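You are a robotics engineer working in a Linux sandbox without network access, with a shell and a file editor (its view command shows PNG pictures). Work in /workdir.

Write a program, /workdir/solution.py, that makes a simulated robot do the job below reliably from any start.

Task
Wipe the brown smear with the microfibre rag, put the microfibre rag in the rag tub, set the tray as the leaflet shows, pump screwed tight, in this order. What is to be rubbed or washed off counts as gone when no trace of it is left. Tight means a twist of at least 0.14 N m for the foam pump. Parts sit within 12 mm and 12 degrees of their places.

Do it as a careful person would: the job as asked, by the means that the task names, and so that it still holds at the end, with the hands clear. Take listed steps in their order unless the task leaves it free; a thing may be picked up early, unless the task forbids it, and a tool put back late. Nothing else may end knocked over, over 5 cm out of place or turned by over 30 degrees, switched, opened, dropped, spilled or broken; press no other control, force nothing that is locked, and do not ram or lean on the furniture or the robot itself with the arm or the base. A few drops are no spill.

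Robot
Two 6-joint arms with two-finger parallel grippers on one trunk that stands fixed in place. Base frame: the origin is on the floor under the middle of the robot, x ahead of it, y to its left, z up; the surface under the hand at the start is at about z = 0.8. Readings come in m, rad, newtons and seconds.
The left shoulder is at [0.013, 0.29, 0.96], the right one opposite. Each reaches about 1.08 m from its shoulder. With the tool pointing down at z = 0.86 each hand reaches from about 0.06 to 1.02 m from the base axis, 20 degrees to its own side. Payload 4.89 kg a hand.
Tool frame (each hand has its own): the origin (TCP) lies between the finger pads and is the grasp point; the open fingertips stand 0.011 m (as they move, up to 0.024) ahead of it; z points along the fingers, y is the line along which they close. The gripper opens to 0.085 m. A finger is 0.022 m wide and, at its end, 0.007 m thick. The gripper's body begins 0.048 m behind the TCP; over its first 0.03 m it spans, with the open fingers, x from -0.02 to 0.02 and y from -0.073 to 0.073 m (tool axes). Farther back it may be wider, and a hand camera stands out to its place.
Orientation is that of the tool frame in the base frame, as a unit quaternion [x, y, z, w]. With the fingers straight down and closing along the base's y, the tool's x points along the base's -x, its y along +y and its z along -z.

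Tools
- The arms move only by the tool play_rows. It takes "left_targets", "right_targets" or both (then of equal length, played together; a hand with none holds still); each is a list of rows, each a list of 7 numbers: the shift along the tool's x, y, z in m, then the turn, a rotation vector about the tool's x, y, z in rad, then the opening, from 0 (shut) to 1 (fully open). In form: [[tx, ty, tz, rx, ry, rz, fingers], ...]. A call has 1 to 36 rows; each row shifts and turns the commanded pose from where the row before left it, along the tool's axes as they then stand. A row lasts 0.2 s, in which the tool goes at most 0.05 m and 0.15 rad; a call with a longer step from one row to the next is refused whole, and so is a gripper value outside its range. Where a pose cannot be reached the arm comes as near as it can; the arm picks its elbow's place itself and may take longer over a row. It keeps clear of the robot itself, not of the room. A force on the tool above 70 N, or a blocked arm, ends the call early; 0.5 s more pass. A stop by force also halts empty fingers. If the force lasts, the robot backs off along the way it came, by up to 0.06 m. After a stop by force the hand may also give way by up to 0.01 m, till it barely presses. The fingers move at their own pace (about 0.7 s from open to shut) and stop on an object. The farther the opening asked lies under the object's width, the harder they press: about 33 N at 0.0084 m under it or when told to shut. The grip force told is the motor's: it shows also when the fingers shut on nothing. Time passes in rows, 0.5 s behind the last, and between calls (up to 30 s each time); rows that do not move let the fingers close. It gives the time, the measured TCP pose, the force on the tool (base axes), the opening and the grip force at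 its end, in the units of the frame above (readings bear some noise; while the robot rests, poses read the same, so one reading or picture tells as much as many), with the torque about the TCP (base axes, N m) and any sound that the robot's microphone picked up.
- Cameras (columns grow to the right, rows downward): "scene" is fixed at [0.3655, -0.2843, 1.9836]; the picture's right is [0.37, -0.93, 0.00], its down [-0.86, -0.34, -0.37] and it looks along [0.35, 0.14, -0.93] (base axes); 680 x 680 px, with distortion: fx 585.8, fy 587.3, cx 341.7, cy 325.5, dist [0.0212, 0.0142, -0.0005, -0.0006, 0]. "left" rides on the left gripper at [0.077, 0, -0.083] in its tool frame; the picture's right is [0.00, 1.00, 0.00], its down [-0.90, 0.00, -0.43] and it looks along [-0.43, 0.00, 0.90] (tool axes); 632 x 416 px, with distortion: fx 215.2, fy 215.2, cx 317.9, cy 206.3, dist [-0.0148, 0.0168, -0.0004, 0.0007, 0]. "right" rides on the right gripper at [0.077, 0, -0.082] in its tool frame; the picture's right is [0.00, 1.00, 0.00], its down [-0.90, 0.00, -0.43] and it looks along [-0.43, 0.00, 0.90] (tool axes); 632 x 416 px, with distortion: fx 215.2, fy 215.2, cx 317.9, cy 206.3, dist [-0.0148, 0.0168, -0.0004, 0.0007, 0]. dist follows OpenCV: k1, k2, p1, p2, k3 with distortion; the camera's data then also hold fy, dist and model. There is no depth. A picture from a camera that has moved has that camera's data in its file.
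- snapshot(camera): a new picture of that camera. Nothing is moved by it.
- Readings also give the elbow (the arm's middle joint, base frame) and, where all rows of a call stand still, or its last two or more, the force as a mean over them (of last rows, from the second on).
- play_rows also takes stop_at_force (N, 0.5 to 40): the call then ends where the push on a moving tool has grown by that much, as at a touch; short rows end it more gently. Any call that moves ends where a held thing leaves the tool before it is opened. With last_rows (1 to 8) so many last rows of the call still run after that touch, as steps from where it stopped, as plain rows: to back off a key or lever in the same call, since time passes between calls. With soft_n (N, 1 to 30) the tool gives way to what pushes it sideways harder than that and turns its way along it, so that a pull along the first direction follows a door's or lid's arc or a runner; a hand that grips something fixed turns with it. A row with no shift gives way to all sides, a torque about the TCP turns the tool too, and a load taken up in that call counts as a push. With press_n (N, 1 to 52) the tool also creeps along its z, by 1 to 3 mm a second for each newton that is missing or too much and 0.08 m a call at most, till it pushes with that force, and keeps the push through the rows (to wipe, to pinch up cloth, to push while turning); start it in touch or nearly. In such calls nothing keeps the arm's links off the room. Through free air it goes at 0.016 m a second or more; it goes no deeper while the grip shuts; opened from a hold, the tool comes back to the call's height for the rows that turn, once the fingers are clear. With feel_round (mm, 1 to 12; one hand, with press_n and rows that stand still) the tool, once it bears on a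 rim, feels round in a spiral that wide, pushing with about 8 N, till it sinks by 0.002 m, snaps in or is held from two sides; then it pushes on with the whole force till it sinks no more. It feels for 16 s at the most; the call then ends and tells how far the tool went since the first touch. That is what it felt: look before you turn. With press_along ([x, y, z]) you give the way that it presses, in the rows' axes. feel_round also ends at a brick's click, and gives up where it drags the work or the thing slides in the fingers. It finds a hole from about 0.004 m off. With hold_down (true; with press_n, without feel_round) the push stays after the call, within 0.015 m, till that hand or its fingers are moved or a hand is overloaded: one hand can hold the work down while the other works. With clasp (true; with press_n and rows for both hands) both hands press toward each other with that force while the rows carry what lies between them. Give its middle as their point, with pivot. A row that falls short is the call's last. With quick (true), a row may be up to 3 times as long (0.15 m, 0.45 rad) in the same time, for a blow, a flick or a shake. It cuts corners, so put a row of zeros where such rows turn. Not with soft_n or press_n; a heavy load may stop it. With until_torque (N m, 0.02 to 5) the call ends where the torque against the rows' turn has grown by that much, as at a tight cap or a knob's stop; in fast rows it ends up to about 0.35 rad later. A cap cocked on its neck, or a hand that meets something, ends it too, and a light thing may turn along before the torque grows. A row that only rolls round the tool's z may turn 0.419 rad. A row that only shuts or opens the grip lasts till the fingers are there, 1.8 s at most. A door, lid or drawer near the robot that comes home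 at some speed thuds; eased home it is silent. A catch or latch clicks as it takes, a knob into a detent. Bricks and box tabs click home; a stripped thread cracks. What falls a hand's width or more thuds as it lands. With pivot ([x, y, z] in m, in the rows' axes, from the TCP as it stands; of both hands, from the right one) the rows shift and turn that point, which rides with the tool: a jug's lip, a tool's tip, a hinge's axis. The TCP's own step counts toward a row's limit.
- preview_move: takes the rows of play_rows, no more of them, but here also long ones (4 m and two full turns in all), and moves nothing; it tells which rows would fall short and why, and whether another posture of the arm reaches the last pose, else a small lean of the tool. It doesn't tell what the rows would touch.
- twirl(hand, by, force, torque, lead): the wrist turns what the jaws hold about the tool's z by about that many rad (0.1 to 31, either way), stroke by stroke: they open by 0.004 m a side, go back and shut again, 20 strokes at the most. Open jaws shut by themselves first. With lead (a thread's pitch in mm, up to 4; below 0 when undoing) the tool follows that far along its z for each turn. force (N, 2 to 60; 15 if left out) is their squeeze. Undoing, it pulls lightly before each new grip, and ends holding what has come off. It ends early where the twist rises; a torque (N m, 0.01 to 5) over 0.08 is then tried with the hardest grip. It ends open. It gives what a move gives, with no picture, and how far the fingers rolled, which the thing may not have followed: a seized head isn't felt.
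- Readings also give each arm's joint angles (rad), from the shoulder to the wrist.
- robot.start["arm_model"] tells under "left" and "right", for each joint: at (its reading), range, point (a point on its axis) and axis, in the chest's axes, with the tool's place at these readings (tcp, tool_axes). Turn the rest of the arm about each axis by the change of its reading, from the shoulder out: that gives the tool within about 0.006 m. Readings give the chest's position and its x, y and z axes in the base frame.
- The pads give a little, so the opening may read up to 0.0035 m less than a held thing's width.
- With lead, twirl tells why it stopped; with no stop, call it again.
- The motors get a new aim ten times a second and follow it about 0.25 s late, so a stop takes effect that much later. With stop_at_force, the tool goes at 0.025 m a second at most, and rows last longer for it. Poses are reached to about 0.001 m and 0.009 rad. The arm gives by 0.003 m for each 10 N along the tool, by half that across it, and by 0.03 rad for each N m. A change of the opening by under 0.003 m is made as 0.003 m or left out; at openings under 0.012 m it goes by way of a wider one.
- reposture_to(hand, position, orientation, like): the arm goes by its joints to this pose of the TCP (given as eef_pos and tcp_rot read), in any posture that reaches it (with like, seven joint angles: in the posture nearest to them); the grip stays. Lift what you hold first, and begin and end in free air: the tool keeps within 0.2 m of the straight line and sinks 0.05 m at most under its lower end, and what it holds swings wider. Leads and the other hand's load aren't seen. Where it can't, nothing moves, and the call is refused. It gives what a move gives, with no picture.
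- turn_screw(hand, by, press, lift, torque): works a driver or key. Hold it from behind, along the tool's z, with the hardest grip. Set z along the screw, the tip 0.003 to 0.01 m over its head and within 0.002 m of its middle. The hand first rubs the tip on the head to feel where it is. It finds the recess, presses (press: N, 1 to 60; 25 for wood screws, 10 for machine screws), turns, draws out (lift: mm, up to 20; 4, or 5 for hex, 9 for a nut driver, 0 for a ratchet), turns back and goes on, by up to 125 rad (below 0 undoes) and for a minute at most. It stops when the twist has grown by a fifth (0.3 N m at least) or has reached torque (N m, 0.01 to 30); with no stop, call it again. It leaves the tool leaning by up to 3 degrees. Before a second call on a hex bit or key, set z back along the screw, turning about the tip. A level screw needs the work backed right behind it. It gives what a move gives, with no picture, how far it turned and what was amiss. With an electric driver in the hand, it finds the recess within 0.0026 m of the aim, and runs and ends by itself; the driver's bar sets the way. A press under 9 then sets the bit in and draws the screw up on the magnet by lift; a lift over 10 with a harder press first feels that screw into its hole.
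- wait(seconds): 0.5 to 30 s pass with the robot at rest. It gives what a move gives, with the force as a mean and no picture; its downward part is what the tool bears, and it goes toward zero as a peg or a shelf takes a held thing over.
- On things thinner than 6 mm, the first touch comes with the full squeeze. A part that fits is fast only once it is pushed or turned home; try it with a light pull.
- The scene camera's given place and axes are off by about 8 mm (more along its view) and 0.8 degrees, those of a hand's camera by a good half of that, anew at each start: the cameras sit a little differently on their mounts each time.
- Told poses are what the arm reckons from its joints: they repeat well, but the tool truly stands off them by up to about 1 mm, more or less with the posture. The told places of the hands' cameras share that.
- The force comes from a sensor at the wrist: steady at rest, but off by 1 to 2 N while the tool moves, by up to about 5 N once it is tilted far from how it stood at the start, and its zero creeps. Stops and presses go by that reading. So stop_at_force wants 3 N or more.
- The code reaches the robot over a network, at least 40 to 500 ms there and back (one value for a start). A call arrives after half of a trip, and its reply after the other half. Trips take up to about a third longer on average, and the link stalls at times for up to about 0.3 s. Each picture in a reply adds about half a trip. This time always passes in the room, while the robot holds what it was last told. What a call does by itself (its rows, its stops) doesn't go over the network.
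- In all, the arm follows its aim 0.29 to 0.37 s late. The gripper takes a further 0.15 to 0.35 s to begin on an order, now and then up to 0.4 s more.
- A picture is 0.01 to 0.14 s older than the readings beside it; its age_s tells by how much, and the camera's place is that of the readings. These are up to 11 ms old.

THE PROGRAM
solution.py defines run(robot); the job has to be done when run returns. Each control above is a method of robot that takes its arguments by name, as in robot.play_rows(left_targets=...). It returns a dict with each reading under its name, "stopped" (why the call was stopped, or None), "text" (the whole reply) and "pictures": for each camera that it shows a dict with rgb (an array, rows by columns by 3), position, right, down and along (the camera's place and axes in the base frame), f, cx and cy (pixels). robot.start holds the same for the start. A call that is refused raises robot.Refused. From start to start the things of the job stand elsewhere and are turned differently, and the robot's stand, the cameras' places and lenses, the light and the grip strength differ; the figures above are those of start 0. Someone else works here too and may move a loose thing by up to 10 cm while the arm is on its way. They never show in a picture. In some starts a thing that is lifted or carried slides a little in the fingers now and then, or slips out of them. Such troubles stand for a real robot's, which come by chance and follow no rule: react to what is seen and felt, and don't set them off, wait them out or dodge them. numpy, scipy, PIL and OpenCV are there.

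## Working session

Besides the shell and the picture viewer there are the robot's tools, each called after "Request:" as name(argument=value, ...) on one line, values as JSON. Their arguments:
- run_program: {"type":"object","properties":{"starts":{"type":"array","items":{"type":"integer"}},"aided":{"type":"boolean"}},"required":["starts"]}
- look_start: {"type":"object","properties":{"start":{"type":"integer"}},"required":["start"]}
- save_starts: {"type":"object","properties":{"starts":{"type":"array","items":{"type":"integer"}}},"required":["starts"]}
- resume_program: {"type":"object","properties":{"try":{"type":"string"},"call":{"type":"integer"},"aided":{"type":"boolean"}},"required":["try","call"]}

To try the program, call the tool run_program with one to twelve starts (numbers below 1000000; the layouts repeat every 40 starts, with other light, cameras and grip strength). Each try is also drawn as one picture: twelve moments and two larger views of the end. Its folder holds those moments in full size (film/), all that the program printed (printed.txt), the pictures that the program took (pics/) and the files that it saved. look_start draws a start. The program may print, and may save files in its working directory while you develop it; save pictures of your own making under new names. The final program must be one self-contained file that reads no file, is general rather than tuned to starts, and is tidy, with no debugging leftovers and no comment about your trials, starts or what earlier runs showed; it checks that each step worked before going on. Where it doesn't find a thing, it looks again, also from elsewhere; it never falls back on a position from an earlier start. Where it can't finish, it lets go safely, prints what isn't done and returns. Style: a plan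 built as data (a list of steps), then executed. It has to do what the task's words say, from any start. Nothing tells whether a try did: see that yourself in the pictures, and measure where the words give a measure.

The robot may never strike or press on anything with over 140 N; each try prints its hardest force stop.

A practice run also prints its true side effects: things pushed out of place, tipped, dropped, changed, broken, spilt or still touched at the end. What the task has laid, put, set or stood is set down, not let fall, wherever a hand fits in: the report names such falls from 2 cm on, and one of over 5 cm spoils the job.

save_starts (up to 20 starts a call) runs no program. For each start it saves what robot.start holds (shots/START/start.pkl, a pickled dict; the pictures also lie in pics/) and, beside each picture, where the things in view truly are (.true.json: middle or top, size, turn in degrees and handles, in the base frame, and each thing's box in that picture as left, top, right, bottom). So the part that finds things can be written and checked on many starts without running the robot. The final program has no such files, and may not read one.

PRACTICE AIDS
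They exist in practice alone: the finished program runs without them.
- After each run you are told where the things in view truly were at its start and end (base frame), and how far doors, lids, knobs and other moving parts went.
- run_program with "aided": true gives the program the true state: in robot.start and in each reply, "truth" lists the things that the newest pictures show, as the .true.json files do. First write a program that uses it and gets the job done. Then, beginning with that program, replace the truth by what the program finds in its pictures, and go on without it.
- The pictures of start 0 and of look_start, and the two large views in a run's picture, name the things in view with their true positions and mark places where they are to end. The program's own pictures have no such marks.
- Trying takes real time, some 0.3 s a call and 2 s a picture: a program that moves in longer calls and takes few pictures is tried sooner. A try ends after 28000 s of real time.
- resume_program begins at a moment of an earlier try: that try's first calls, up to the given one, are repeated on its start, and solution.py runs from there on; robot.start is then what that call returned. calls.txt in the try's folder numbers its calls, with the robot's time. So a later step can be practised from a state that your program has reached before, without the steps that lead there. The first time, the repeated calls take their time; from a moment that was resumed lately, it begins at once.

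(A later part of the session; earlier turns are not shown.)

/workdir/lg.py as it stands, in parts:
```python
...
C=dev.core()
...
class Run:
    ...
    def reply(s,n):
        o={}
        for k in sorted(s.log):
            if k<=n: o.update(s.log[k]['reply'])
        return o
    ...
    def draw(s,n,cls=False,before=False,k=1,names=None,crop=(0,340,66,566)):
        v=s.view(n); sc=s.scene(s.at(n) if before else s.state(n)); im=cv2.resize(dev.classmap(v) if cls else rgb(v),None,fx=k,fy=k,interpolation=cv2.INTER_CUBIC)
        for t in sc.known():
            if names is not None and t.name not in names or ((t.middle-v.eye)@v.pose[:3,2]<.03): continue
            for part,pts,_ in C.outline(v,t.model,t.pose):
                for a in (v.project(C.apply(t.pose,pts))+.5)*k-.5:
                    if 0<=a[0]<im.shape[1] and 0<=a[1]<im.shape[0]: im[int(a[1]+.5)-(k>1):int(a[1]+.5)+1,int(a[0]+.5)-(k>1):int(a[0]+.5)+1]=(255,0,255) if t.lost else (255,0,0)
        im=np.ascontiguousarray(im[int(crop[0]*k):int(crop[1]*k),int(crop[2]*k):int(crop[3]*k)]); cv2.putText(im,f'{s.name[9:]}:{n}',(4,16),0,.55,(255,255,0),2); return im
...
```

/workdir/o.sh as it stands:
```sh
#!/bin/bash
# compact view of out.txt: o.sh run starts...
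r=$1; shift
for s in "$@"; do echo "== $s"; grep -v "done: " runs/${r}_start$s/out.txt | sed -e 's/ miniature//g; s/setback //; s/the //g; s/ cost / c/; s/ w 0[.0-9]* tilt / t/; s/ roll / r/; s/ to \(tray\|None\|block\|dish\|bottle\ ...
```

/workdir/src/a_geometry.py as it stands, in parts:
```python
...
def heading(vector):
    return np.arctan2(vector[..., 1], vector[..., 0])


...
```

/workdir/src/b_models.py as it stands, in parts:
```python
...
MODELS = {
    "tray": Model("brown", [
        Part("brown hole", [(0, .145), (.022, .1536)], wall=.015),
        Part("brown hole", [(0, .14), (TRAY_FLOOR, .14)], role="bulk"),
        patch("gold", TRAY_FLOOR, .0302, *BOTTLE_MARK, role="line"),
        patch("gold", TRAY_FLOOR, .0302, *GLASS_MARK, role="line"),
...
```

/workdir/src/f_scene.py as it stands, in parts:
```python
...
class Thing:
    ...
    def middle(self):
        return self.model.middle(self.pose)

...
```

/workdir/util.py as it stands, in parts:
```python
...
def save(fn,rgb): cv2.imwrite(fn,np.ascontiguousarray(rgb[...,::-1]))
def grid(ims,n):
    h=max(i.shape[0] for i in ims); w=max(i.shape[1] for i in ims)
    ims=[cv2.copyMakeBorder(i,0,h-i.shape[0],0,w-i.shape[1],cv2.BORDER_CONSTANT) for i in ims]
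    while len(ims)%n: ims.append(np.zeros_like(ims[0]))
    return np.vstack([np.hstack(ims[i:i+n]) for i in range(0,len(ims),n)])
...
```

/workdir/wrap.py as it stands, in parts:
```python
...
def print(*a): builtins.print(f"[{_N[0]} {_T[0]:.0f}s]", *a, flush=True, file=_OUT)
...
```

```bash
cd /workdir && cat src/f_scene.py; cat wrap.py; cat x1.py; cat t7.py; W=600 ./o.sh 020 2 6 12 17 21 22 26 27 32 39
```

```text
# ------------------------------------------------------------------ the scene

FAR, RAG_SWEEP = 0.04, 0.08
DOUBTFUL, CONVINCING, SMEAR_FITS = 0.0, 0.3, 0.45
HEAD = 0.152 * UP
GRID_STEP = 0.003
GRID = np.stack([*np.meshgrid(np.arange(0.15, 1.4, GRID_STEP), np.arange(-1.05, 0.85, GRID_STEP), indexing="ij")], -1)


class Thing:
    """A thing of the job: where it is believed to be, and what is known of its label.

    It is `lost` when a picture has shown that it is no longer there.
    """

    def __init__(self, name, kind):
        self.name, self.kind, self.model = name, kind, MODELS[kind]
        self.pose, self.lost = None, True
        self.riders = []
        self.reaches = (10, 7, 5, 3, 2, 2) if self.model.reach > 0.1 else (5, 3, 2, 2)
        self.votes = np.zeros(len(ROUND))

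    def __str__(self):
        return "the " + self.name

    @property
    def middle(self):
        return self.model.middle(self.pose)

    @property
    def upright(self):
        return lean(self.pose) < 0.35

    def move_to(self, where):
        """Believe the thing, with all that rides on it, to have been moved to a new pose."""
        for rider in self.riders:
            rider.move_to(where @ inverse(self.pose) @ rider.pose)
        self.pose, self.lost = where, False

    def play(self, views=1):
        """The motions by which the believed pose may be wrong.

        Things slide and turn where they rest. A cover may sit cocked on its glass.
        The pump may lie anyhow, but that takes two views to tell.
        """
        if self.kind == "cover" and self.pose[2, 3] > COUNTER + 0.04:
            return freedom(0.003, [0.15, 0.15, 0])
        if self.kind == "pump" and views > 1:
            return freedom(0.004, [0.1, 0.1, 0], self.pose[:3, :3])
        turns = self.model.symmetry > 1 or self.model.reach > 0.1 or not self.upright
        return freedom([0.004, 0.004, 0], [0, 0, turns * min(0.15, 0.006 / self.model.reach)])

    def find_front(self, evidence):
        """Add what the views show of the label or nozzle to what was seen before, and turn the pose to it."""
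        if not self.model.label and self.kind != "pump":
            return
        for entry in evidence:
            votes = (label_votes if self.model.label else nozzle_votes)(entry, self.pose)
            self.votes = self.votes + votes * (0.2 / norm(entry.view.eye - self.middle)) ** 2
        turn = front_of(self.votes)[0] - np.pi
        self.pose, self.votes = self.pose @ spin("z", turn), np.roll(self.votes, -round(turn / ROUND[1]))


class Scene:
    """All that is known of the counter and the things on it."""

    def __init__(self, kinds):
        self.things = {name: Thing(name, kind) for name, kind in kinds.items()}
        self.low, self.high = np.array([0.2, -1.0]), np.array([1.2, 0.8])
        self.smear = np.zeros((0, 2))

    def __getitem__(self, name):
        return self.things[name]

    def known(self, but=()):
        return [thing for thing in self.things.values() if thing.pose is not None and thing not in but]

    def on_counter(self, points, inset=0.0):
        x, y = points[..., 0], points[..., 1]
        return (x > self.low[0] + inset) & (x < self.high[0] - inset) & (y > self.low[1] + inset) & (y < self.high[1] - inset)

    def gaps(self, centres, radii, but=()):
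        """For each set of balls, how far it stays from the counter, the walls and each thing."""
        found = [centres[..., 2] - COUNTER, self.high[0] - centres[..., 0], self.high[1] - centres[..., 1]]
        found = [(gap - radii).min(-1) for gap in found]
        for thing in self.known(but):
            gap = np.broadcast_to(radii + FAR, centres.shape[:-1]).copy()
            near = norm(centres - thing.middle) < thing.model.reach + gap
            local = apply(inverse(thing.pose), centres[near])
            gap[near] = np.min([part.distance(local) for part in thing.model.solids], axis=0)
            found.append((gap - radii).min(-1))
        return np.stack(found, -1).clip(max=FAR)

    def plan_view(self, views, picture, level=COUNTER, but=None):
        """The mean over the views of `picture(view)` at the grid's points, where it is seen."""
        points = np.concatenate([GRID, np.full(GRID.shape[:2] + (1,), level)], -1)
        screens = [] if but is None else [(part, thing.pose) for thing in self.known(but) for part in thing.model.solids]
        total, weight = 0.0, 1e-3
        for view in views:
            pixels = view.project(points)
            seen = sampled((~(view.unseen | covered(view, screens, 3))).astype(np.float32), pixels) > 0.99
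            seen = seen / norm(points - view.eye) ** 3
            total, weight = total + seen * sampled(picture(view), pixels), weight + seen
        return total / weight, weight > 0.1

    def patch_of(self, views, paints, level, but):
        """The grid's points in the largest patch that has these paints."""
        chance = self.plan_view(views, lambda view: view.chance(paints), level, but)[0]
        inside = (chance > 0.4) & self.on_counter(GRID, 0.02)
        inside = cv2.morphologyEx(inside.astype(np.uint8), cv2.MORPH_OPEN, np.ones((3, 3)))
        count, patches = cv2.connectedComponents(cv2.dilate(inside, np.ones((5, 5))))
        sizes = np.bincount(patches[inside > 0], minlength=count + 1)
        return GRID[(patches == sizes.argmax()) & (inside > 0)]

    def locate_smear(self, views):
        """Lay the smear's outline where the counter is darker within it than round it. Gives how well it fits."""
        dark, seen = self.plan_view(views, lambda view: view.shade.clip(0, 0.4) * view.chance(GROUND), but=())
        shape = cv2.fillConvexPoly(np.zeros((81, 81), np.float32), (SMEAR_OUTLINE[:, ::-1] / GRID_STEP + 40.5).astype(np.int32), 1)
        rim = cv2.dilate(shape, np.ones((13, 13))) - shape
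        fit = cv2.filter2D((dark / 0.2 - 1) * (seen & self.on_counter(GRID, 0.04)), -1, shape / shape.sum() - rim / rim.sum())
        centre = GRID.reshape(-1, 2)[fit.argmax()]
        if fit.max() > SMEAR_FITS:
            self.smear = centre + (np.argwhere(shape) - 40) * GRID_STEP
        return fit.max()

    def traces(self, view):
        """The points on and round the smear's place that look darker than the counter next to them."""
        shade = view.shade.clip(0)
        spots = cv2.morphologyEx(shade, cv2.MORPH_TOPHAT, np.ones((35, 35))) > 0.11
        spots &= ~(view.unseen | covered(view, [(part, thing.pose) for thing in self.known() for part in thing.model.solids], 5))
        spots = cv2.morphologyEx(spots.astype(np.uint8), cv2.MORPH_OPEN, np.ones((2, 3)))
        points = view.on_level(view.camera.pixels[spots > 0], COUNTER)[:, :2]
        return points[cdist(points, self.smear[::3]).min(1) < 0.008]

    def measure_counter(self, views):
        """Find the counter's four edges; walls stand at the far one and the left one."""
        rises = np.zeros((2,) + GRID.shape[:2])
        for view in views:
            light, seen = self.plan_view([view], lambda view: np.ascontiguousarray(view.tone[..., 2]))
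            seen = cv2.erode(seen.astype(np.uint8), np.ones((5, 5)))
            rises += seen * np.clip(np.gradient(blurred(light, 1.0)), -0.04, 0.04)
        for axis, places, splits in ((0, GRID[:, 0, 0], (0.5, 1.0)), (1, GRID[0, :, 1], (-0.6, 0.45))):
            rise = rises[axis].sum(1 - axis)
            self.low[axis] = places[np.argmax(rise * (places < splits[0]))]
            self.high[axis] = places[np.argmin(rise * (places > splits[1]))]

    def agreement(self, thing, view):
        """How well a view from near and above bears out the believed pose, and how much of the thing it would show."""
        pixel, sight = view.project(thing.middle), view.eye - thing.middle
        if norm(sight) > min(0.5, 2 * sight[2]) or np.any((pixel < 0) | (pixel > view.camera.shape[::-1])):
            return 0.0, 0.0
        return np.ravel(scores(self.evidence(thing, [view]), thing.pose[None]))

    def review(self, view, but=()):
        """Check the things against a new view, and follow those that were moved."""
        for thing in self.known(but):
            score, sight = self.agreement(thing, view)
            if sight > 0.6 and (thing.lost or score < DOUBTFUL and backing(self.evidence(thing, [view]), thing.pose) < UNBACKED):
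                self.track(thing, view)

    def locate(self, thing, views, tumbled=False):
        """Search the views for a thing, and say whether it is found."""
        where, score = self.search(thing, views, tumbled=tumbled)
        if score > CONVINCING / 2:
            starts = [where] + [thing.pose] * (thing.pose is not None)
            thing.move_to(where)
            evidence = self.evidence(thing, views)
            where, backed = best_fit(evidence, starts, thing.play(len(views)), thing.reaches)
            thing.move_to(where)
            thing.lost, thing.votes = score < CONVINCING and backed < UNBACKED, np.zeros(len(ROUND))
            thing.find_front(evidence)
        return not thing.lost

    def evidence(self, thing, views, anywhere=False):
        """The views' evidence of a thing, less what other things would hide of it there, or anywhere."""
        def hides(part, where, eye):
            middle = (where @ part.middle)[:3, 3]
            return anywhere or (norm(middle - eye) < norm(thing.middle - eye)
                                and apply(where, part.corners)[:, 2].max() > thing.middle[2])

        parts = [(part, rival.pose) for rival in self.known([thing, self["tray"]]) if not rival.lost
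                 for part in rival.model.solids]
        found = []
        for view in views:
            masked = covered(view, [entry for entry in parts if hides(*entry, view.eye)])
            if anywhere:
                masked |= ~self.on_counter(view.on_level(view.camera.pixels, COUNTER))
            found.append(Evidence(view, thing.model, masked, 0.3 * anywhere))
        return found

    def plausible(self, thing, poses):
        """Whether the thing would be on the counter in these poses, and not inside another."""
        middles = thing.model.middle(poses)
        if thing.name == "leaflet":
            return self.on_counter(middles) & (poses[:, 0, 0] > 0.85) & (poses[:, 0, 3] > self["tray"].middle[0])
        return self.on_counter(middles) & (self.gaps(middles[:, None], 0.005, [thing, self["tray"]]).min(-1) > 0)

    def search(self, thing, views, within=np.inf, tumbled=False):
        """Look for a thing in the views, within a distance of where it was. Gives its pose and score."""
        model, evidence = thing.model, self.evidence(thing, views, anywhere=True)
        tumbled |= thing.name == "pump"

        def allowed(poses):
            near = thing.pose is None or norm((model.middle(poses) - thing.middle)[:, :2]) < within
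            return self.plausible(thing, poses) & near

        rests = model.rests if tumbled else model.rests[:1]
        poses = np.concatenate([proposals(entry, rests, COUNTER, 3000 // len(views)) for entry in evidence])
        poses = poses[allowed(poses)]
        if not len(poses):
            return None, -1.0
        size = 0.004 + 0.08 * model.reach
        where = climb(evidence, poses[::1 + len(poses) // 800], freedom([size, size, 0], [0, 0, 0.3]), allowed)
        tray = self["tray"]
        if thing is not tray and norm((model.middle(where) - tray.middle)[:2]) < 0.14:
            where = shift(z=TRAY_FLOOR) @ where
        if thing.name == "pump" and len(views) > 1:
            head = where[:3, :3] @ HEAD + where[:3, 3]
            heads = head + np.multiply.outer(np.linspace(-0.03, 0.1, 14), views[-1].eye - head)[:, None]
            turns = Rotation.random(150, rng=RANDOM).as_rotvec()
            poses = np.concatenate([[where], (pose(heads, turns) @ pose(-HEAD)).reshape(-1, 4, 4)])
            where = climb(evidence, poses, freedom(0.005, 0.2), lambda p: model.lowest(p) > COUNTER - 0.004, 9)
        return where, scores(evidence, where[None])[0][0]

    def track(self, thing, view):
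        """Follow a thing that should be about where it was, and say whether it is still known."""
        evidence, start = self.evidence(thing, [view]), thing.pose
        if scores(evidence, start[None])[1] < 0.15 or (thing.lost and thing.kind == "pump"):
            return not thing.lost

        def starts():
            yield start
            yield climb(evidence, start[None].repeat(6, 0), 2 * thing.play())
            where, score = self.search(thing, [view], within=0.14)
            if score > CONVINCING:
                yield marks_aligned([view], where) if thing.name == "tray" else where

        where, backed = best_fit(evidence, starts(), thing.play(), thing.reaches, 0.2 * (not thing.lost))
        moved = norm(thing.model.middle(where) - thing.middle)
        thing.lost = backed < (WELL_BACKED if thing.lost or moved > 0.012 else UNBACKED)
        if not thing.lost:
            if moved > 0.012:
                print(f"{thing} is {moved:.3f} m from where it was")
                thing.move_to(where)
                thing.lost, thing.votes = thing.kind == "pump", np.zeros(len(ROUND))
            thing.pose = where
            thing.find_front(evidence)
        return not thing.lost

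    def track_in_hand(self, thing, view):
        """Measure how a held thing sits. It is only taken to have slid or turned where that fits clearly better."""
        evidence, axes, reaches = [Evidence(view, thing.model)], view.tool[:3, :3], (6, 4, 3, 2)
        where, backed = best_fit(evidence, [thing.pose], freedom([0.0015, 0.0015, 0], 0), reaches)
        slides = RANDOM.normal(size=(24, 6)) @ freedom([0.006, 0, 0.006], [0, 0.15, 0], axes).T
        slides *= np.linspace(0, 1.5, len(slides))[:, None]
        starts = nudged(thing.pose, slides, apply(inverse(thing.pose), view.tool[None, :3, 3])[0])
        play = freedom([0.002, 0.0006, 0.002], [0.005, 0.03, 0.005], axes)
        slid, better = best_fit(evidence, starts, play, reaches, 0.2)
        if max(backed, better) > UNBACKED:
            thing.move_to(slid if better > backed + 0.07 * (thing.kind != "pump") else where)
            thing.find_front(evidence)


# ================================================================== DEV WRAPPER
import copy, builtins, pickle, time, traceback
_LOG, _EV, _N, _T = [], [], [0], [0.0]
_OUT = open('out.txt', 'w')
def print(*a): builtins.print(f"[{_N[0]} {_T[0]:.0f}s]", *a, flush=True, file=_OUT)
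class _Spy:
    def __init__(s, robot): s._r = robot; s.start = robot.start; s.Refused = robot.Refused
    def __getattr__(s, name):
        f = getattr(s._r, name)
        def g(**kw):
            o = f(**kw); _N[0] += 1; _T[0] = o.get('time', _T[0])
            _LOG.append(dict(n=_N[0], name=name, kw=kw, reply={k: v for k, v in o.items() if k != 'pictures'},
                             cam={h: {k: v for k, v in c.items() if k != 'rgb'} for h, c in (o.get('pictures') or {}).items()}))
            if o.get('stopped') and not ({'stop_at_force', 'until_torque'} & set(kw)): print('STOPPED', o['stopped'])
            return o
        return g
def _state(job):
    sc = job.scene
    return dict(n=_N[0], things={k: dict(pose=t.pose, lost=t.lost, riders=[r.name for r in t.riders], votes=t.votes) for k, t in sc.things.items()},
                low=sc.low.copy(), high=sc.high.copy(), smear=sc.smear, opening=dict(job.arms.opening),
                cams={h: dict(mount=c.mount, told_mount=c.told_mount, counter_colour=c.counter_colour) for h, c in job.arms.cameras.items()},
                job={k: (v.name if isinstance(v, Thing) else copy.deepcopy(v)) for k, v in vars(job).items() if k not in ('arms', 'scene', 'planner')})
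def _restore(job, st):
    sc = job.scene
    for k, d in st['things'].items():
        t = sc[k]; t.pose, t.lost, t.votes, t.riders = d['pose'], d['lost'], d['votes'], [sc[r] for r in d['riders']]
    sc.low, sc.high, sc.smear = st['low'], st['high'], st['smear']; job.arms.opening = dict(st['opening'])
    for k, v in st['job'].items(): setattr(job, k, sc[v] if k == 'held' and v else v)
def _spy_method(cls, name):
    f = getattr(cls, name)
    def g(self, thing, *a, **k):
        before = _state(_JOB[0]); out = f(self, thing, *a, **k)
        _EV.append(dict(what=name, n=_N[0], thing=thing.name, state=before, after=thing.pose, out=out, votes=thing.votes)); return out
    setattr(cls, name, g)
_JOB = []
for _m in ('track', 'track_in_hand', 'locate'): _spy_method(Scene, _m)
_view = Arms.view
def _view2(self, hand):
    v = _view(self, hand); _EV.append(dict(what='view', n=_N[0], hand=hand, state=_state(_JOB[0]))); return v
Arms.view = _view2
_take = Worker.take
def _take2(self, thing, tr):
    t = thing.pose @ tr.grasp
    print(f"take {thing.name} {tr.hand} cost {tr.cost:.2f} w {tr.width} tilt {np.degrees(lean(t @ DOWN)):.0f} roll {Posture(tr.hand, t).roll:.1f} to {tr.goal.support}"); return _take(self, thing, tr)
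Worker.take = _take2
def run(robot):
    spy = _Spy(robot)
    if RESUME:
        old = pickle.load(open(f'/workdir/runs/{RESUME[0]}/log.pkl', 'rb')); spy.start = {}
        for l in old['log']:
            if l['n'] <= dict(old['steps'])[RESUME[1]]['n']: spy.start.update(l['reply'])
    else: _LOG.append(dict(n=0, name='start', kw={}, reply={k: v for k, v in robot.start.items() if k != 'pictures'}, cam={}))
    job = Job(spy); _JOB.append(job); steps = []; first = 0; t0 = time.time(); c0 = time.process_time()
    if RESUME:
        old = pickle.load(open(f'/workdir/runs/{RESUME[0]}/log.pkl', 'rb')); first = RESUME[1]; st = dict(old['steps'])[first]
        _restore(job, st); _N[0] = st['n']
        for h in HANDS:
            l = [l for l in old['log'] if h in l['cam']][0]; r = [k for k in old['log'] if k['n'] == l['n'] - 1][0]['reply']
            c = job.arms.cameras[h] = Camera(dict(l['cam'][h], rgb=np.zeros((416, 632, 3))), pose(r[h + '_eef_pos'], Rotation.from_quat(r[h + '_tcp_rot']).as_rotvec()))
            vars(c).update(st['cams'][h])
        _LOG.extend(l for l in old['log'] if l['n'] <= st['n']); steps = [s for s in old['steps'] if s[0] < first]
    def dump(): pickle.dump(dict(log=_LOG, ev=_EV, steps=steps, end=_state(job), resume=RESUME), open('log.pkl', 'wb'))
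    try:
        bad = []
        for k, step in list(enumerate(PLAN))[first:LAST]:
            steps.append((k, _state(job)))
            if not carry_out(job, step):
                bad.append(step.purpose)
                if STOP_ON_FAIL or k == 0: break
            dump()
        steps.append((k + 1, _state(job)))
        if EXTRA: exec(EXTRA, globals(), dict(job=job, robot=spy))
        print('NOT DONE', bad, 'real', round(time.time() - t0), 'cpu', round(time.process_time() - c0))
    except Exception:
        print(traceback.format_exc()); builtins.print('CRASH', traceback.format_exc().splitlines()[-1])
    try: dump()
    except Exception as e: builtins.print('dump failed', e)
job.scene['pump'].lost=True; job.find(job.scene['pump'])
import sys; a=sys.argv[1:]; sys.argv=sys.argv[:1]
from mock import *
np.set_printoptions(precision=3)
W=C.COLLAR_WIDTH
variants={'collar9':(W,C.ANY_SIDE,.09,.009,0),'collar4':(W,C.ANY_SIDE,.093,.004,0),'head6':(.0314,C.ANY_SIDE,.143,.006,3),'head3':(.0314,C.ANY_SIDE,.146,.003,3),'neck':(.023,C.ANY_SIDE,.127,.004,3),'body':(.018,C.ANY_SIDE,.068,.004,3)}
for s in eval(a[0]):
    j=make(s); sc=j.scene; p=sc['pump']; print('==',s,p.middle,'axis',p.pose[:3,2],'nozzle',-p.pose[:3,0],'stand',sc['stand'].middle,'leaflet',sc['leaflet'].pose[:3,3],s in FIX)
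    sc['bottle'].move_to(sc['tray'].pose@C.SEATS['bottle'][1])
    names=['counter','back','left']+[t.name[:6] for t in sc.known([p])]+['arm']
    for k,v in variants.items():
        try: G=C.Grasps('pump',.012,v)
        except Exception as e: print(k,'none'); continue
        if not len(G.poses): print(k,'none'); continue
        tools=p.pose@G.poses; st=C.station_strain('right',tools,C.LIFT); ok=np.isfinite(st); tools=tools[ok]
        if not ok.any(): continue
        opened = tools[:, None] @ C.shift(z=-np.array([0, 0.02, 0.05, C.STAND_OFF])); shut = C.shift(z=[0,.02,.04]) @ tools[:, None]
        widths = G.widths[ok][:, None] + np.repeat([2 * C.FINGER_ROOM, 0], [4, 3])
        g=j.planner.gaps('right',np.concatenate([opened,shut],1),widths,[p]).min(1); i=np.argmax(g.min(1)-1e-4*st[ok])
        print(f'{k:8s} n{ok.sum()} best {g[i].min()*1000:.1f} strain {st[ok][i]:.1f} z',tools[i][:3,2],'x',tools[i][:3,0],{n:round(float(x)*1000,1) for n,x in zip(names,g[i]) if x<.012})
== 2
[28] NOT DONE [] real 134 cpu 28
== 6
[28] NOT DONE [] real 135 cpu 28
== 12
[27] NOT DONE [] real 113 cpu 23
== 17
[28] NOT DONE [] real 120 cpu 29
== 21
[27] NOT DONE [] real 134 cpu 27
== 22
[28] NOT DONE [] real 124 cpu 23
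== 26
[38] NOT DONE [] real 143 cpu 24
== 27
[27] NOT DONE [] real 119 cpu 24
== 32
[28] NOT DONE [] real 99 cpu 22
== 39
[27] NOT DONE [] real 101 cpu 23
```

```bash
cd /workdir && cat dev.py truth.py; cat > t10.py <<'EOF'
from lg import *
np.set_printoptions(precision=3,suppress=True)
ims=[]
for s in [2,6,12,17,21,22,26,27,32,39]:
    R=Run(f'020_start{s}'); e=R.d['end']; W=e['things']['pump']['pose']; n=max(R.log)
    tr=[t for t in R.reply(n).get('truth') or [] if 'pump' in t['name']]
    print(s,'mid',C.MODELS['pump'].middle(W),'axis',W[:3,2],'nozzle',-W[:3,0],'lost',e['things']['pump']['lost'],tr and {k:tr[0][k] for k in tr[0] if k in('centre','yaw','tilt')}, 'stand',e['things']['stand']['pose'][:3,3],np.degrees(C.heading(e['things']['stand']['pose'][:3,0])).round())
    ims.append(R.draw(n,k=1,names=['pump','stand'],crop=(40,340,136,496)))
save('v/a.png',grid(ims,4))
EOF
python t10.py
```

```text
"""load src/*.py into one namespace + truth helpers"""
import glob,pickle,sys,os,types,numpy as np
def source(upto='z',root='/workdir/src'): return ''.join(open(f).read() for f in sorted(glob.glob(root+'/*.py')) if os.path.basename(f)[0]<=upto)
def core(upto='z'):
    m=types.ModuleType('core'); sys.modules['core']=m
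    for f in sorted(glob.glob('/workdir/src/*.py')):
        if os.path.basename(f)[0]<=upto: exec(compile(open(f).read(),f,'exec'),m.__dict__)
    return m
KIND={'guest tray':'tray','tub':'tub','foam wash bottle':'bottle','miniature block':'block','body lotion miniature':'orange','mouth rinse miniature':'blue','face gel miniature':'pink','tooth glass':'glass','glass cover':'cover','china dish':'dish','guest soap':'soap','foam pump':'pump'}
def true_pose(C,t):
    k=KIND[t['name']]; yaw=np.radians(t['yaw'])
    if k=='tub': return C.shift(t['top'][0],t['top'][1],t['top'][2]-.004)@C.spin('z',yaw+np.pi/2)
    m=C.MODELS[k]
    if k=='pump':
        tl=np.radians(t['tilt'])
        if t['tilt']<30: R=C.spin('z',yaw-np.pi/2)
        elif t['tilt']<86: R=C.spin('z',yaw-np.pi/2)@C.spin('y',tl)
        else: R=C.spin('z',yaw)@C.spin('x',tl)
        return C.pose(t['centre'])@R@C.shift(-.008,0,-.0825)@C.spin('z',np.pi)
    return C.pose(t['centre'])@C.spin('z',yaw+np.pi/2)@C.shift(z=-t['size'][2]/2)
def true_things(C,s):
    import truth
    out=[]
    for n,ts in truth.things(s%40).items():
        if n in KIND:
            for t in ts: out.append((KIND[n],true_pose(C,t)))
    return out
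np.set_printoptions(precision=4,suppress=True,linewidth=170)
def toolpose(C,st,h): return C.pose(st[h+'_eef_pos'],C.Rotation.from_quat(st[h+'_tcp_rot']).as_rotvec())
def views(C,d,names,cams=None):
    from util import ld
    cams={} if cams is None else cams; out=[]
    for n in names:
        e=ld(f'{d}/{n}.pkl'); st=e['st']
        h=min(('left','right'),key=lambda h:np.linalg.norm(np.array(st[h+'_eef_pos'])-e['cam']['position']))
        T=toolpose(C,st,h)
        if h not in cams: cams[h]=C.Camera(e['cam'],T)
        v=C.View(cams[h],e['cam'],T); v.hand=h; v.truth=e.get('truth'); v.width=st[h+'_width']; v.name=n; out.append(v)
    return out,cams
SHOW=dict(counter=(215,205,170),smear=(150,100,0),glass=(0,255,255),murk=(0,150,200),rag=(110,140,90),purple=(150,0,200),brown=(70,45,30),white=(255,255,255),card=(230,200,255),steel=(130,130,140),black=(20,20,20),yellow=(255,230,0),label=(200,220,80),green=(0,130,0),leaf=(120,255,0),mint=(100,255,180),tube=(190,255,190),teal=(0,90,90),blue=(0,60,255),pink=(255,60,160),orange=(255,130,0),wood=(170,80,40),hole=(90,0,0))
def classmap(v): return np.clip(sum(v.chances[k][...,None]/255.*np.array(c) for k,c in SHOW.items()),0,255).astype(np.uint8)
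import json,pickle,numpy as np
def things(s):
    out={}
    seen=[]
    for c in ('scene','right','left'):
        d=json.load(open(f'shots/{s}/pics/000_{c}.true.json'))
        for t in d['things']:
            key=(t['name'],tuple(t.get('centre',t.get('top'))))
            if key in seen: continue
            seen.append(key); out.setdefault(t['name'],[]).append(t)
    return out
2 mid [ 0.757 -0.493  0.82 ] axis [-0.423 -0.906 -0.009] nozzle [ 0.794 -0.366 -0.486] lost False {'centre': [0.758, -0.493, 0.819], 'yaw': -25.0, 'tilt': 90} stand [ 0.774 -0.365  0.8  ] 74.0
6 mid [ 0.747 -0.34   0.812] axis [-0.672 -0.712  0.2  ] nozzle [-0.158 -0.127 -0.979] lost False {'centre': [0.748, -0.34, 0.811], 'yaw': -43.0, 'tilt': 78} stand [ 0.922 -0.235  0.8  ] -180.0
12 mid [ 0.793 -0.253  0.893] axis [0.015 0.098 0.995] nozzle [ 0.535 -0.841  0.075] lost False {'centre': [0.792, -0.252, 0.893], 'yaw': 27.0, 'tilt': 6} stand [ 0.77  -0.286  0.8  ] 88.0
17 mid [ 0.694 -0.367  0.831] axis [-0.959  0.259 -0.115] nozzle [-0.261 -0.649  0.714] lost False {'centre': [0.694, -0.367, 0.83], 'yaw': 81.0, 'tilt': 96} stand [ 0.703 -0.376  0.8  ] 113.0
21 mid [ 0.807 -0.328  0.819] axis [ 0.062  0.998 -0.021] nozzle [-0.997  0.06  -0.057] lost False {'centre': [0.807, -0.329, 0.819], 'yaw': 135.0, 'tilt': 93} stand [ 0.77  -0.336  0.8  ] 113.0
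22 mid [ 0.813 -0.318  0.822] axis [-0.694  0.708 -0.129] nozzle [ 0.223  0.041 -0.974] lost False {'centre': [0.81, -0.318, 0.835], 'yaw': 46.0, 'tilt': 99} stand [ 0.805 -0.315  0.8  ] 117.0
26 mid [ 0.769 -0.329  0.816] axis [ 0.341 -0.93   0.137] nozzle [-0.814 -0.365 -0.452] lost False {'centre': [0.77, -0.329, 0.813], 'yaw': 10.0, 'tilt': 83} stand [ 0.872 -0.285  0.8  ] -78.0
27 mid [ 0.797 -0.388  0.826] axis [ 0.039  0.999 -0.035] nozzle [-0.65   0.052  0.759] lost False {'centre': [0.797, -0.387, 0.826], 'yaw': 0.0, 'tilt': 93} stand [ 0.773 -0.435  0.8  ] -1.0
32 mid [ 0.867 -0.328  0.818] axis [ 0.471 -0.881 -0.043] nozzle [-0.85  -0.439 -0.292] lost False {'centre': [0.869, -0.328, 0.817], 'yaw': 37.0, 'tilt': 93} stand [ 0.918 -0.287  0.8  ] 78.0
39 mid [ 0.723 -0.347  0.828] axis [-0.81  -0.585 -0.037] nozzle [-0.307  0.37   0.877] lost False {'centre': [0.722, -0.346, 0.826], 'yaw': 123.0, 'tilt': 93} stand [ 0.866 -0.34   0.8  ] 68.0
```

View /workdir/v/a.png

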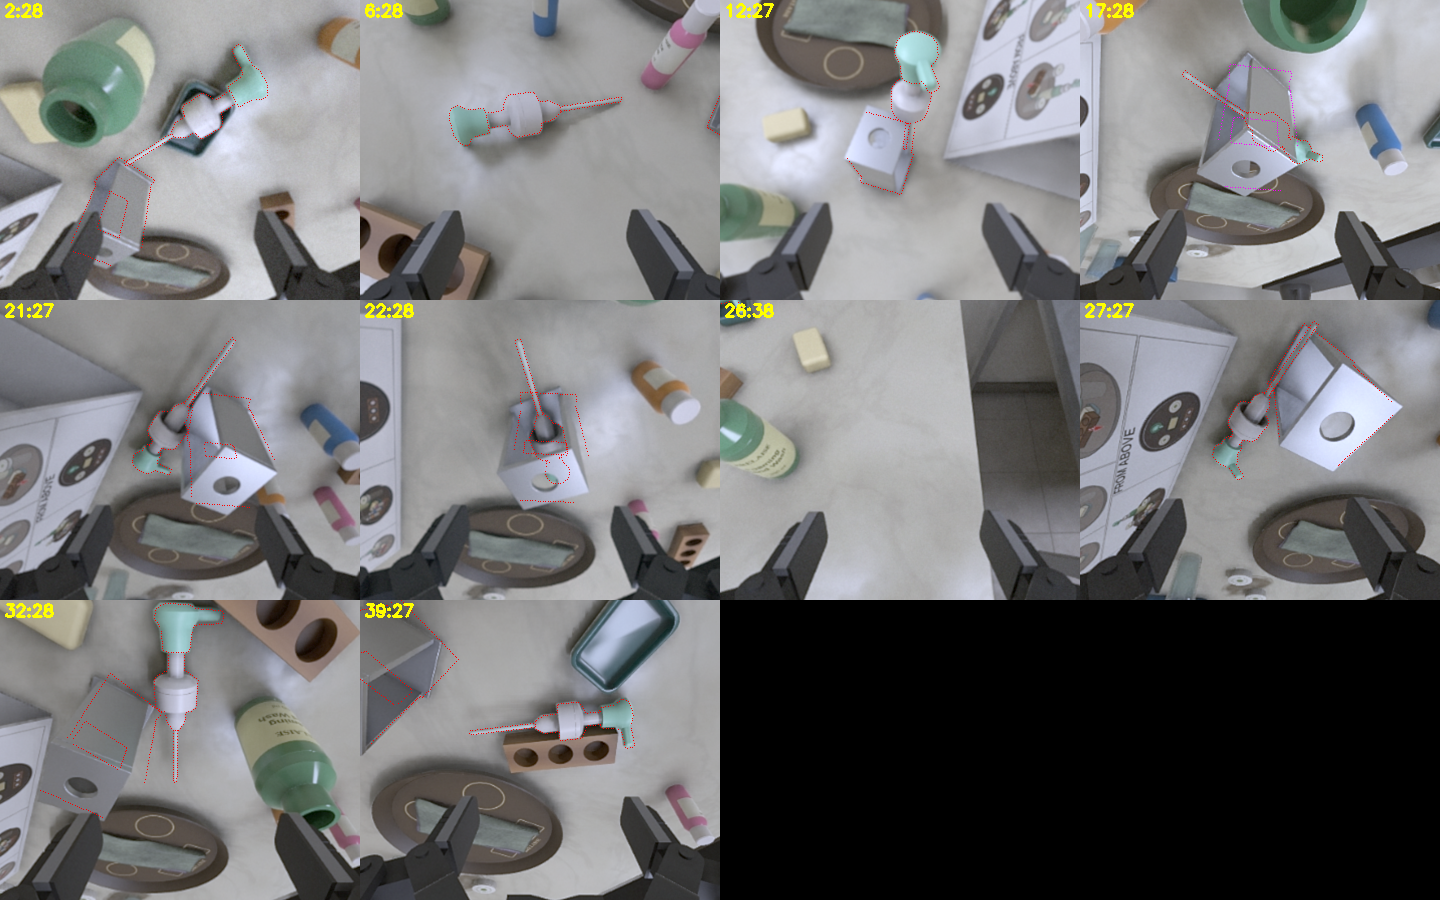

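```bash
cd /workdir && cat src/d_fitting.py
```

```text
# ------------------------------------------------------------------ finding models in pictures

WELL_BACKED, UNBACKED = 0.5, 0.32


def silhouette(view, part, where):
    """The part's corners that lie on its outline in the picture, in their order, and their pixels."""
    pixels = view.project(apply(where, part.corners)).clip(-4000, 4000)
    order = cv2.convexHull(pixels.astype(np.float32), returnPoints=False)[:, 0]
    return part.corners[order], pixels[order]


def covered(view, placed, grow=1):
    """The pixels that the given (part, pose) pairs take up."""
    mask = np.zeros(view.camera.shape, np.uint8)
    for part, where in placed:
        cv2.fillConvexPoly(mask, silhouette(view, part, where)[1].round().astype(np.int32), 1)
    return cv2.dilate(mask, np.ones((2 * grow + 1,) * 2, np.uint8)) > 0


class Evidence:
    """How far each pixel of a view speaks for each of a model's coats, and against the bare ground.

    Pixels that are `masked` tell nothing, but water the rest down by the share `doubt`.
    """

    def __init__(self, view, model, masked=False, doubt=0.0):
        self.view, self.model = view, model
        self.seen = ~(view.unseen | masked)
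        heeded = self.seen + doubt * (masked & ~view.unseen)
        layers = []
        for coat in model.coats:
            own = view.chance(coat)
            ground = view.chance([paint for paint in GROUND if paint not in coat] or GROUND[:1])
            layers.append((own - ground - 0.25 * (1 - own - ground)) * self.seen)
        self.key = view.chance([model.key]) * self.seen
        self.layers = np.pad(np.stack(layers + [heeded, self.key, self.seen], dtype=np.float32), ((0, 0), (1, 1), (1, 1)))

    def look_up(self, poses, points, normals):
        """For points of the model: how squarely they face the camera, and their rows and columns."""
        camera = self.view.camera
        relative = inverse(self.view.pose) @ poses
        local = apply(relative, points)
        facing = -np.sum(normals @ np.swapaxes(relative[:, :3, :3], 1, 2) * local, -1) / norm(local)
        pixels = local[..., :2] / np.maximum(local[..., 2:], 1e-3) * camera.focal + camera.centre + 1.5
        return (facing, pixels[..., 1].clip(0, camera.shape[0] + 1).astype(int),
                pixels[..., 0].clip(0, camera.shape[1] + 1).astype(int))

    def sums(self, poses):
        """Per pose and coat, with the halo last: the summed evidence, the seen weight, the whole weight."""
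        model = self.model
        facing, rows, columns = self.look_up(poses, model.points, model.normals)
        weight, groups = facing.clip(0), np.eye(len(model.coats))[model.coat_of]
        body = [(weight * value) @ groups for value in (
            self.layers[model.coat_of, rows, columns], self.layers[-3, rows, columns], 1.0)]
        facing, rows, columns = self.look_up(poses, model.halo, model.halo_normals)
        weight = (1 - np.abs(facing) / 0.35).clip(0)
        halo = [(weight * value).sum(1) for value in (
            self.layers[-2, rows, columns], self.layers[-1, rows, columns], 1.0)]
        return np.stack([np.c_[b, h] for b, h in zip(body, halo)])


def scores(evidence, poses):
    """How well each pose agrees with the views (-1 to 1), and how many whole views of it there are."""
    sums = [entry.sums(poses) for entry in evidence]
    sight = sum(entry[1, :, :-1].sum(1) / entry[2, :, :-1].sum(1) for entry in sums)
    value, seen, whole = sum(sums)
    means = value / (seen + 0.25 * whole / len(evidence) + 1e-6) * 1.25 ** (1 / np.maximum(sight, 1))[:, None]
    weights = np.sqrt(whole[:, :-1] + 1.0)
    return np.sum(means[:, :-1] * weights, 1) / weights.sum(1) - means[:, -1], sight


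def proposals(evidence, rests, level, count=250):
    """Poses that put some key-coloured point of the model on a pixel of that colour."""
    model, view = evidence.model, evidence.view
    strength = blurred(evidence.key, 1.0)
    strength = (strength > 0.35) * strength / np.sqrt(cv2.blur(strength, (31, 31)) + 0.01)
    if not strength.any():
        return np.zeros((0, 4, 4))
    total = np.cumsum(strength.ravel(), dtype=float)
    pixels = view.camera.pixels.reshape(-1, 2)[np.searchsorted(total, RANDOM.random(count) * total[-1])]
    keyed = np.array([model.key in coat for coat in model.coats])[model.coat_of]
    poses = spin("z", RANDOM.uniform(-np.pi, np.pi, count)) @ rests[RANDOM.integers(len(rests), size=count)]
    points = apply(poses, RANDOM.choice(model.points[keyed], count)[:, None])[:, 0]
    return pose(view.on_level(pixels, level + points[:, 2]) - points) @ poses


def freedom(shifts, turns, axes=np.eye(3)):
    """The motions (columns: shift and turn) that are a given size along and about each of the axes."""
    return np.kron(np.eye(2), axes) * np.r_[np.ones(3) * shifts, np.ones(3) * turns]


def climb(evidence, poses, motions, allowed=None, rounds=6):
    """The best pose that ever smaller random motions lead to from the given ones."""
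    def rate(tried):
        return scores(evidence, tried)[0] - (0 if allowed is None else 2 * ~allowed(tried))

    values = rate(poses)
    for k in range(rounds):
        keep = np.argsort(-values)[:max(3, 24 >> k)]
        steps = 0.7 ** k * RANDOM.normal(size=(240 // len(keep), len(keep), 6)) @ motions.T
        steps[0] = 0
        tried = nudged(poses[keep], steps, evidence[0].model.centre)
        values = rate(tried.reshape(-1, 4, 4)).reshape(steps.shape[:2])
        poses, values = tried[values.argmax(0), np.arange(len(keep))], values.max(0)
    return poses[values.argmax()]


ROUND = np.linspace(0, 2 * np.pi, 180, endpoint=False)
SPOKES = np.c_[np.cos(ROUND), np.sin(ROUND), 0 * ROUND]


def label_votes(evidence, where):
    """For each angle round a labelled thing, how well a view agrees with its label being centred there."""
    radius, low, high = evidence.model.label
    points = radius * SPOKES + np.linspace(low + 0.004, high - 0.004, 9)[:, None, None] * UP
    facing, rows, columns = evidence.look_up(where[None], points.reshape(-1, 3), np.tile(SPOKES, (9, 1)))
    paper = np.pad(evidence.view.chance(LABEL_PAINTS) * evidence.seen, 1) - evidence.layers[-2]
    votes = ((facing - 0.3).clip(0) * paper[rows, columns]).reshape(9, -1).mean(0)
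    return (np.abs(wrap(ROUND - ROUND[:, None])) < LABEL_SPAN) @ votes


def nozzle_votes(evidence, where):
    """For each angle round the pump, how well a view agrees with its nozzle pointing there."""
    points = (np.linspace(0.021, 0.032, 5)[:, None, None] * SPOKES + NOZZLE_HEIGHT * UP).reshape(-1, 3)
    _, rows, columns = evidence.look_up(where[None], points, points)
    key, seen = evidence.layers[-2:, rows, columns]
    eye = apply(inverse(where), evidence.view.eye[None])[0]
    hidden = np.any([part.screens(eye, points, 10.0 if "mint" in part.paints else 1.0, 0.002)
                     for part in evidence.model.solids[:-1]], axis=0)
    votes = (~hidden * (key - 0.35 * seen)).reshape(5, -1).mean(0) - 0.1 * (SPOKES @ where[2, :3]).clip(0)
    return (np.abs(wrap(ROUND - ROUND[:, None])) < NOZZLE_SPAN) @ votes


def front_of(votes):
    """The angle that the votes speak for, and the doubt in it."""
    belief = np.exp((votes - votes.max()) / 0.25)
    mean = belief @ np.exp(1j * ROUND) / belief.sum()
    offsets = wrap(ROUND - np.angle(mean))
    return ROUND[np.argmax(belief * (2 - np.abs(offsets).clip(max=1)))], np.sqrt(belief @ offsets ** 2 / belief.sum())


def outline(view, model, where):
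    """Per part, points along its visible outline and their outward normals in the picture."""
    eye = apply(inverse(where), view.eye[None])[0]
    for part in model.parts:
        towards = eye - part.middle[:3, 3]
        if part.role == "bulk" or (part.flat and towards @ part.middle[:3, 2] < 0.25 * norm(towards)):
            continue
        corners, pixels = silhouette(view, part, where)
        if len(corners) < 3:
            continue
        sides = np.roll(pixels, -1, 0) - pixels
        ends = np.r_[0, np.cumsum(norm(sides))]
        along = np.linspace(0, ends[-1], int(np.clip(ends[-1] / 2.5, 6, 150)), endpoint=False)
        k = np.searchsorted(ends, along, side="right") - 1
        share = ((along - ends[k]) / norm(sides)[k])[:, None]
        points = corners[k] * (1 - share) + np.roll(corners, -1, 0)[k] * share
        keep = np.ones(len(points), bool)
        for other in model.solids:
            if other is not part and not part.flat:
                keep &= ~other.screens(eye, points, 10.0 if other.paints[0] == part.paints[0] else 1.0)
        if keep.any():
            yield part, points[keep], (sides[k] @ [[0, -1], [1, 0]] / norm(sides)[k, None])[keep]


def edge_gaps(view, model, where, reach, seen):
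    """Match a model's outline to the edges within `reach` pixels of it.

    Gives the outline's seen points, the pixels that each moves outward per metre along the
    base axes, the pixels by which it should, the trust in that, and the edge's contrast over the grain.
    """
    offsets = np.arange(-reach - 2, reach + 2.1, 0.5)
    found = [(np.zeros((0, 3)), np.zeros((0, 3)), np.zeros(0), np.zeros(0), np.zeros(0))]
    for part, points, normals in outline(view, model, where):
        points = apply(where, points)
        grid = view.project(points)[:, None] + offsets[:, None] * normals[:, None]

        def profile(image):
            return sum(sampled(image, grid + k * normals[:, None, ::-1] * [1, -1]) for k in (-1, 0, 1)) / 3

        colour = profile(view.colour)
        if part.role == "line":
            light = colour.mean(-1) * (1 if part.paints == ("gold",) else -1)
            sharpness = 2 * light[:, 4:-4] - light[:, :-8] - light[:, 8:]
            merit = (light[:, 4:-4] - np.maximum(light[:, :-8], light[:, 8:])) / 0.12
        else:
            sharpness = norm(colour[:, 6:-2] - colour[:, 2:-6])
            own = profile(view.chance(part.paints))
            merit = (0.25 + 0.75 * (own[:, :-8] - own[:, 8:])).clip(0) * np.sqrt(sharpness / 0.15)
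        rows = np.arange(len(points))[:, None]
        k = np.argmax(merit * (1 - 0.3 * np.abs(offsets[4:-4]) / reach), 1)[:, None]
        trust = merit[rows, k][:, 0].clip(0, 1) ** 2
        near = (k + np.arange(-2, 3)).clip(1, merit.shape[1] - 2)
        k = near[rows, sharpness[rows, near].argmax(1)[:, None]]
        before, peak, after = sharpness[rows, k + np.arange(-1, 2)].T
        gaps = offsets[4:-4][k[:, 0]] + (0.25 * (before - after) / np.minimum(before - 2 * peak + after, -1e-6)).clip(-0.3, 0.3)
        keep = sampled(seen.view(np.uint8), grid[rows, k + [0, 4, 8]]).min(1) > 0
        local = (points - view.eye) @ view.pose[:3, :3]
        across = normals * view.camera.focal / local[:, 2:]
        pulls = np.c_[across, -np.sum(across * local[:, :2], 1) / local[:, 2]] @ view.pose[:3, :3].T
        found.append([column[keep] for column in (points, pulls, gaps, trust, peak - 1.5 * view.grain)])
    return [np.concatenate(column) for column in zip(*found)]


def balance(edges, reach, about):
    """The normal equations for a shift and a turn about a point that would close the gaps."""
    points, pulls, gaps, trust, _ = edges
    rows = np.c_[pulls, np.cross(points - about, pulls)]
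    weights = trust / (1 + (gaps / (0.3 * reach)) ** 2) ** 2 / 3.0
    return rows.T @ (weights[:, None] * rows), rows.T @ (weights * gaps)


def fitted(evidence, start, motions, reaches=(5, 3, 2, 2)):
    """The pose within about `motions` of `start` whose outline lies on the pictures' edges."""
    where, moved, model = start, np.zeros(6), evidence[0].model
    for reach in reaches:
        edges = zip(*(edge_gaps(entry.view, model, where, reach, entry.seen) for entry in evidence))
        stiffness, force = balance(map(np.concatenate, edges), reach, model.middle(where))
        step = np.linalg.solve(motions.T @ stiffness @ motions + np.eye(6), motions.T @ force - moved)
        moved += step
        where = nudged(where, motions @ step, model.centre)
    return where


def backing(evidence, where):
    """The share of the model's seen outline that lies on edges of the pictures, more or less as its colours agree."""
    edges = zip(*(edge_gaps(entry.view, entry.model, where, 4, entry.seen) for entry in evidence))
    _, _, gaps, _, contrast = map(np.concatenate, edges)
    share = np.sum((1.8 - np.abs(gaps)).clip(0, 1) * (contrast / 0.05).clip(0, 1)) / (len(gaps) + 5)
    return share + 0.25 * scores(evidence, where[None])[0][0]


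def best_fit(evidence, starts, motions, reaches, favour=0.0):
    """The best backed of the fits from several poses, and its backing. The first pose may be favoured."""
    fits = []
    for start in starts:
        where = fitted(evidence, start, motions, reaches)
        fits.append((where, backing(evidence, where)))
        if fits[-1][1] + favour > 0.85:
            break
    return max(fits, key=lambda fit: fit[1] + favour * (fit is fits[0]))


def marks_aligned(views, tray):
    """The tray's pose turned to where its printed marks show best."""
    turned = tray @ spin("z", np.radians(np.arange(-30, 31, 3)) - heading(tray[:3, 0]))
    return max(turned, key=lambda where: sum(
        edge_gaps(view, MODELS["tray"], where, 2, ~view.unseen)[3].sum() for view in views))


def calibrate(views, tray):
    """Correct the cameras' mounts by their views of the tray and of their own open finger pads."""
    cameras = list(dict.fromkeys(view.camera for view in views))
    slack = np.concatenate([[.02, .02, 1e-4, 1e-4, 1e-4, .2]] + [np.repeat([.006, .008], 3)] * len(cameras)
                           + [np.repeat([5e-4, 1.2e-3], 3)] * len(views))
    state = np.zeros(len(slack))
    tools, start = [view.tool for view in views], tray
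    for reach in (14, 9, 6, 4, 3, 2, 2, 2):
        stiffness, force = np.diag(slack ** -2.0), -state / slack ** 2
        for k, view in enumerate(views):
            mount = 6 + 6 * cameras.index(view.camera) + np.arange(6)
            stray = 6 + 6 * len(cameras) + 6 * k + np.arange(6)
            for model, where, unseen in ((MODELS["tray"], tray, view.unseen), (OPEN_PADS, view.tool, view.camera.blind)):
                motion = np.zeros((6, len(slack)))
                motion[:, mount] = -np.kron(np.eye(2), view.pose[:3, :3])
                if where is tray:
                    motion[:, stray] = -np.eye(6)
                    motion[:, :6] = np.eye(6)
                    motion[:3, 5] = np.cross(UP, view.eye - tray[:3, 3])
                matrix, vector = balance(edge_gaps(view, model, where, reach, ~unseen), reach, view.eye)
                stiffness += motion.T @ matrix @ motion
                force += motion.T @ vector
        state += np.linalg.solve(stiffness, force)
        steps = state.reshape(-1, 6)
        tray = nudged(start, steps[0], np.zeros(3))
        for camera, step in zip(cameras, steps[1:]):
            camera.mount = camera.told_mount @ pose(step[:3], step[3:])
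        for view, tool, step in zip(views, tools, steps[1 + len(cameras):]):
            view.tool = nudged(tool, step, view.camera.mount[:3, 3])
            view.mask_robot()
    return tray
```

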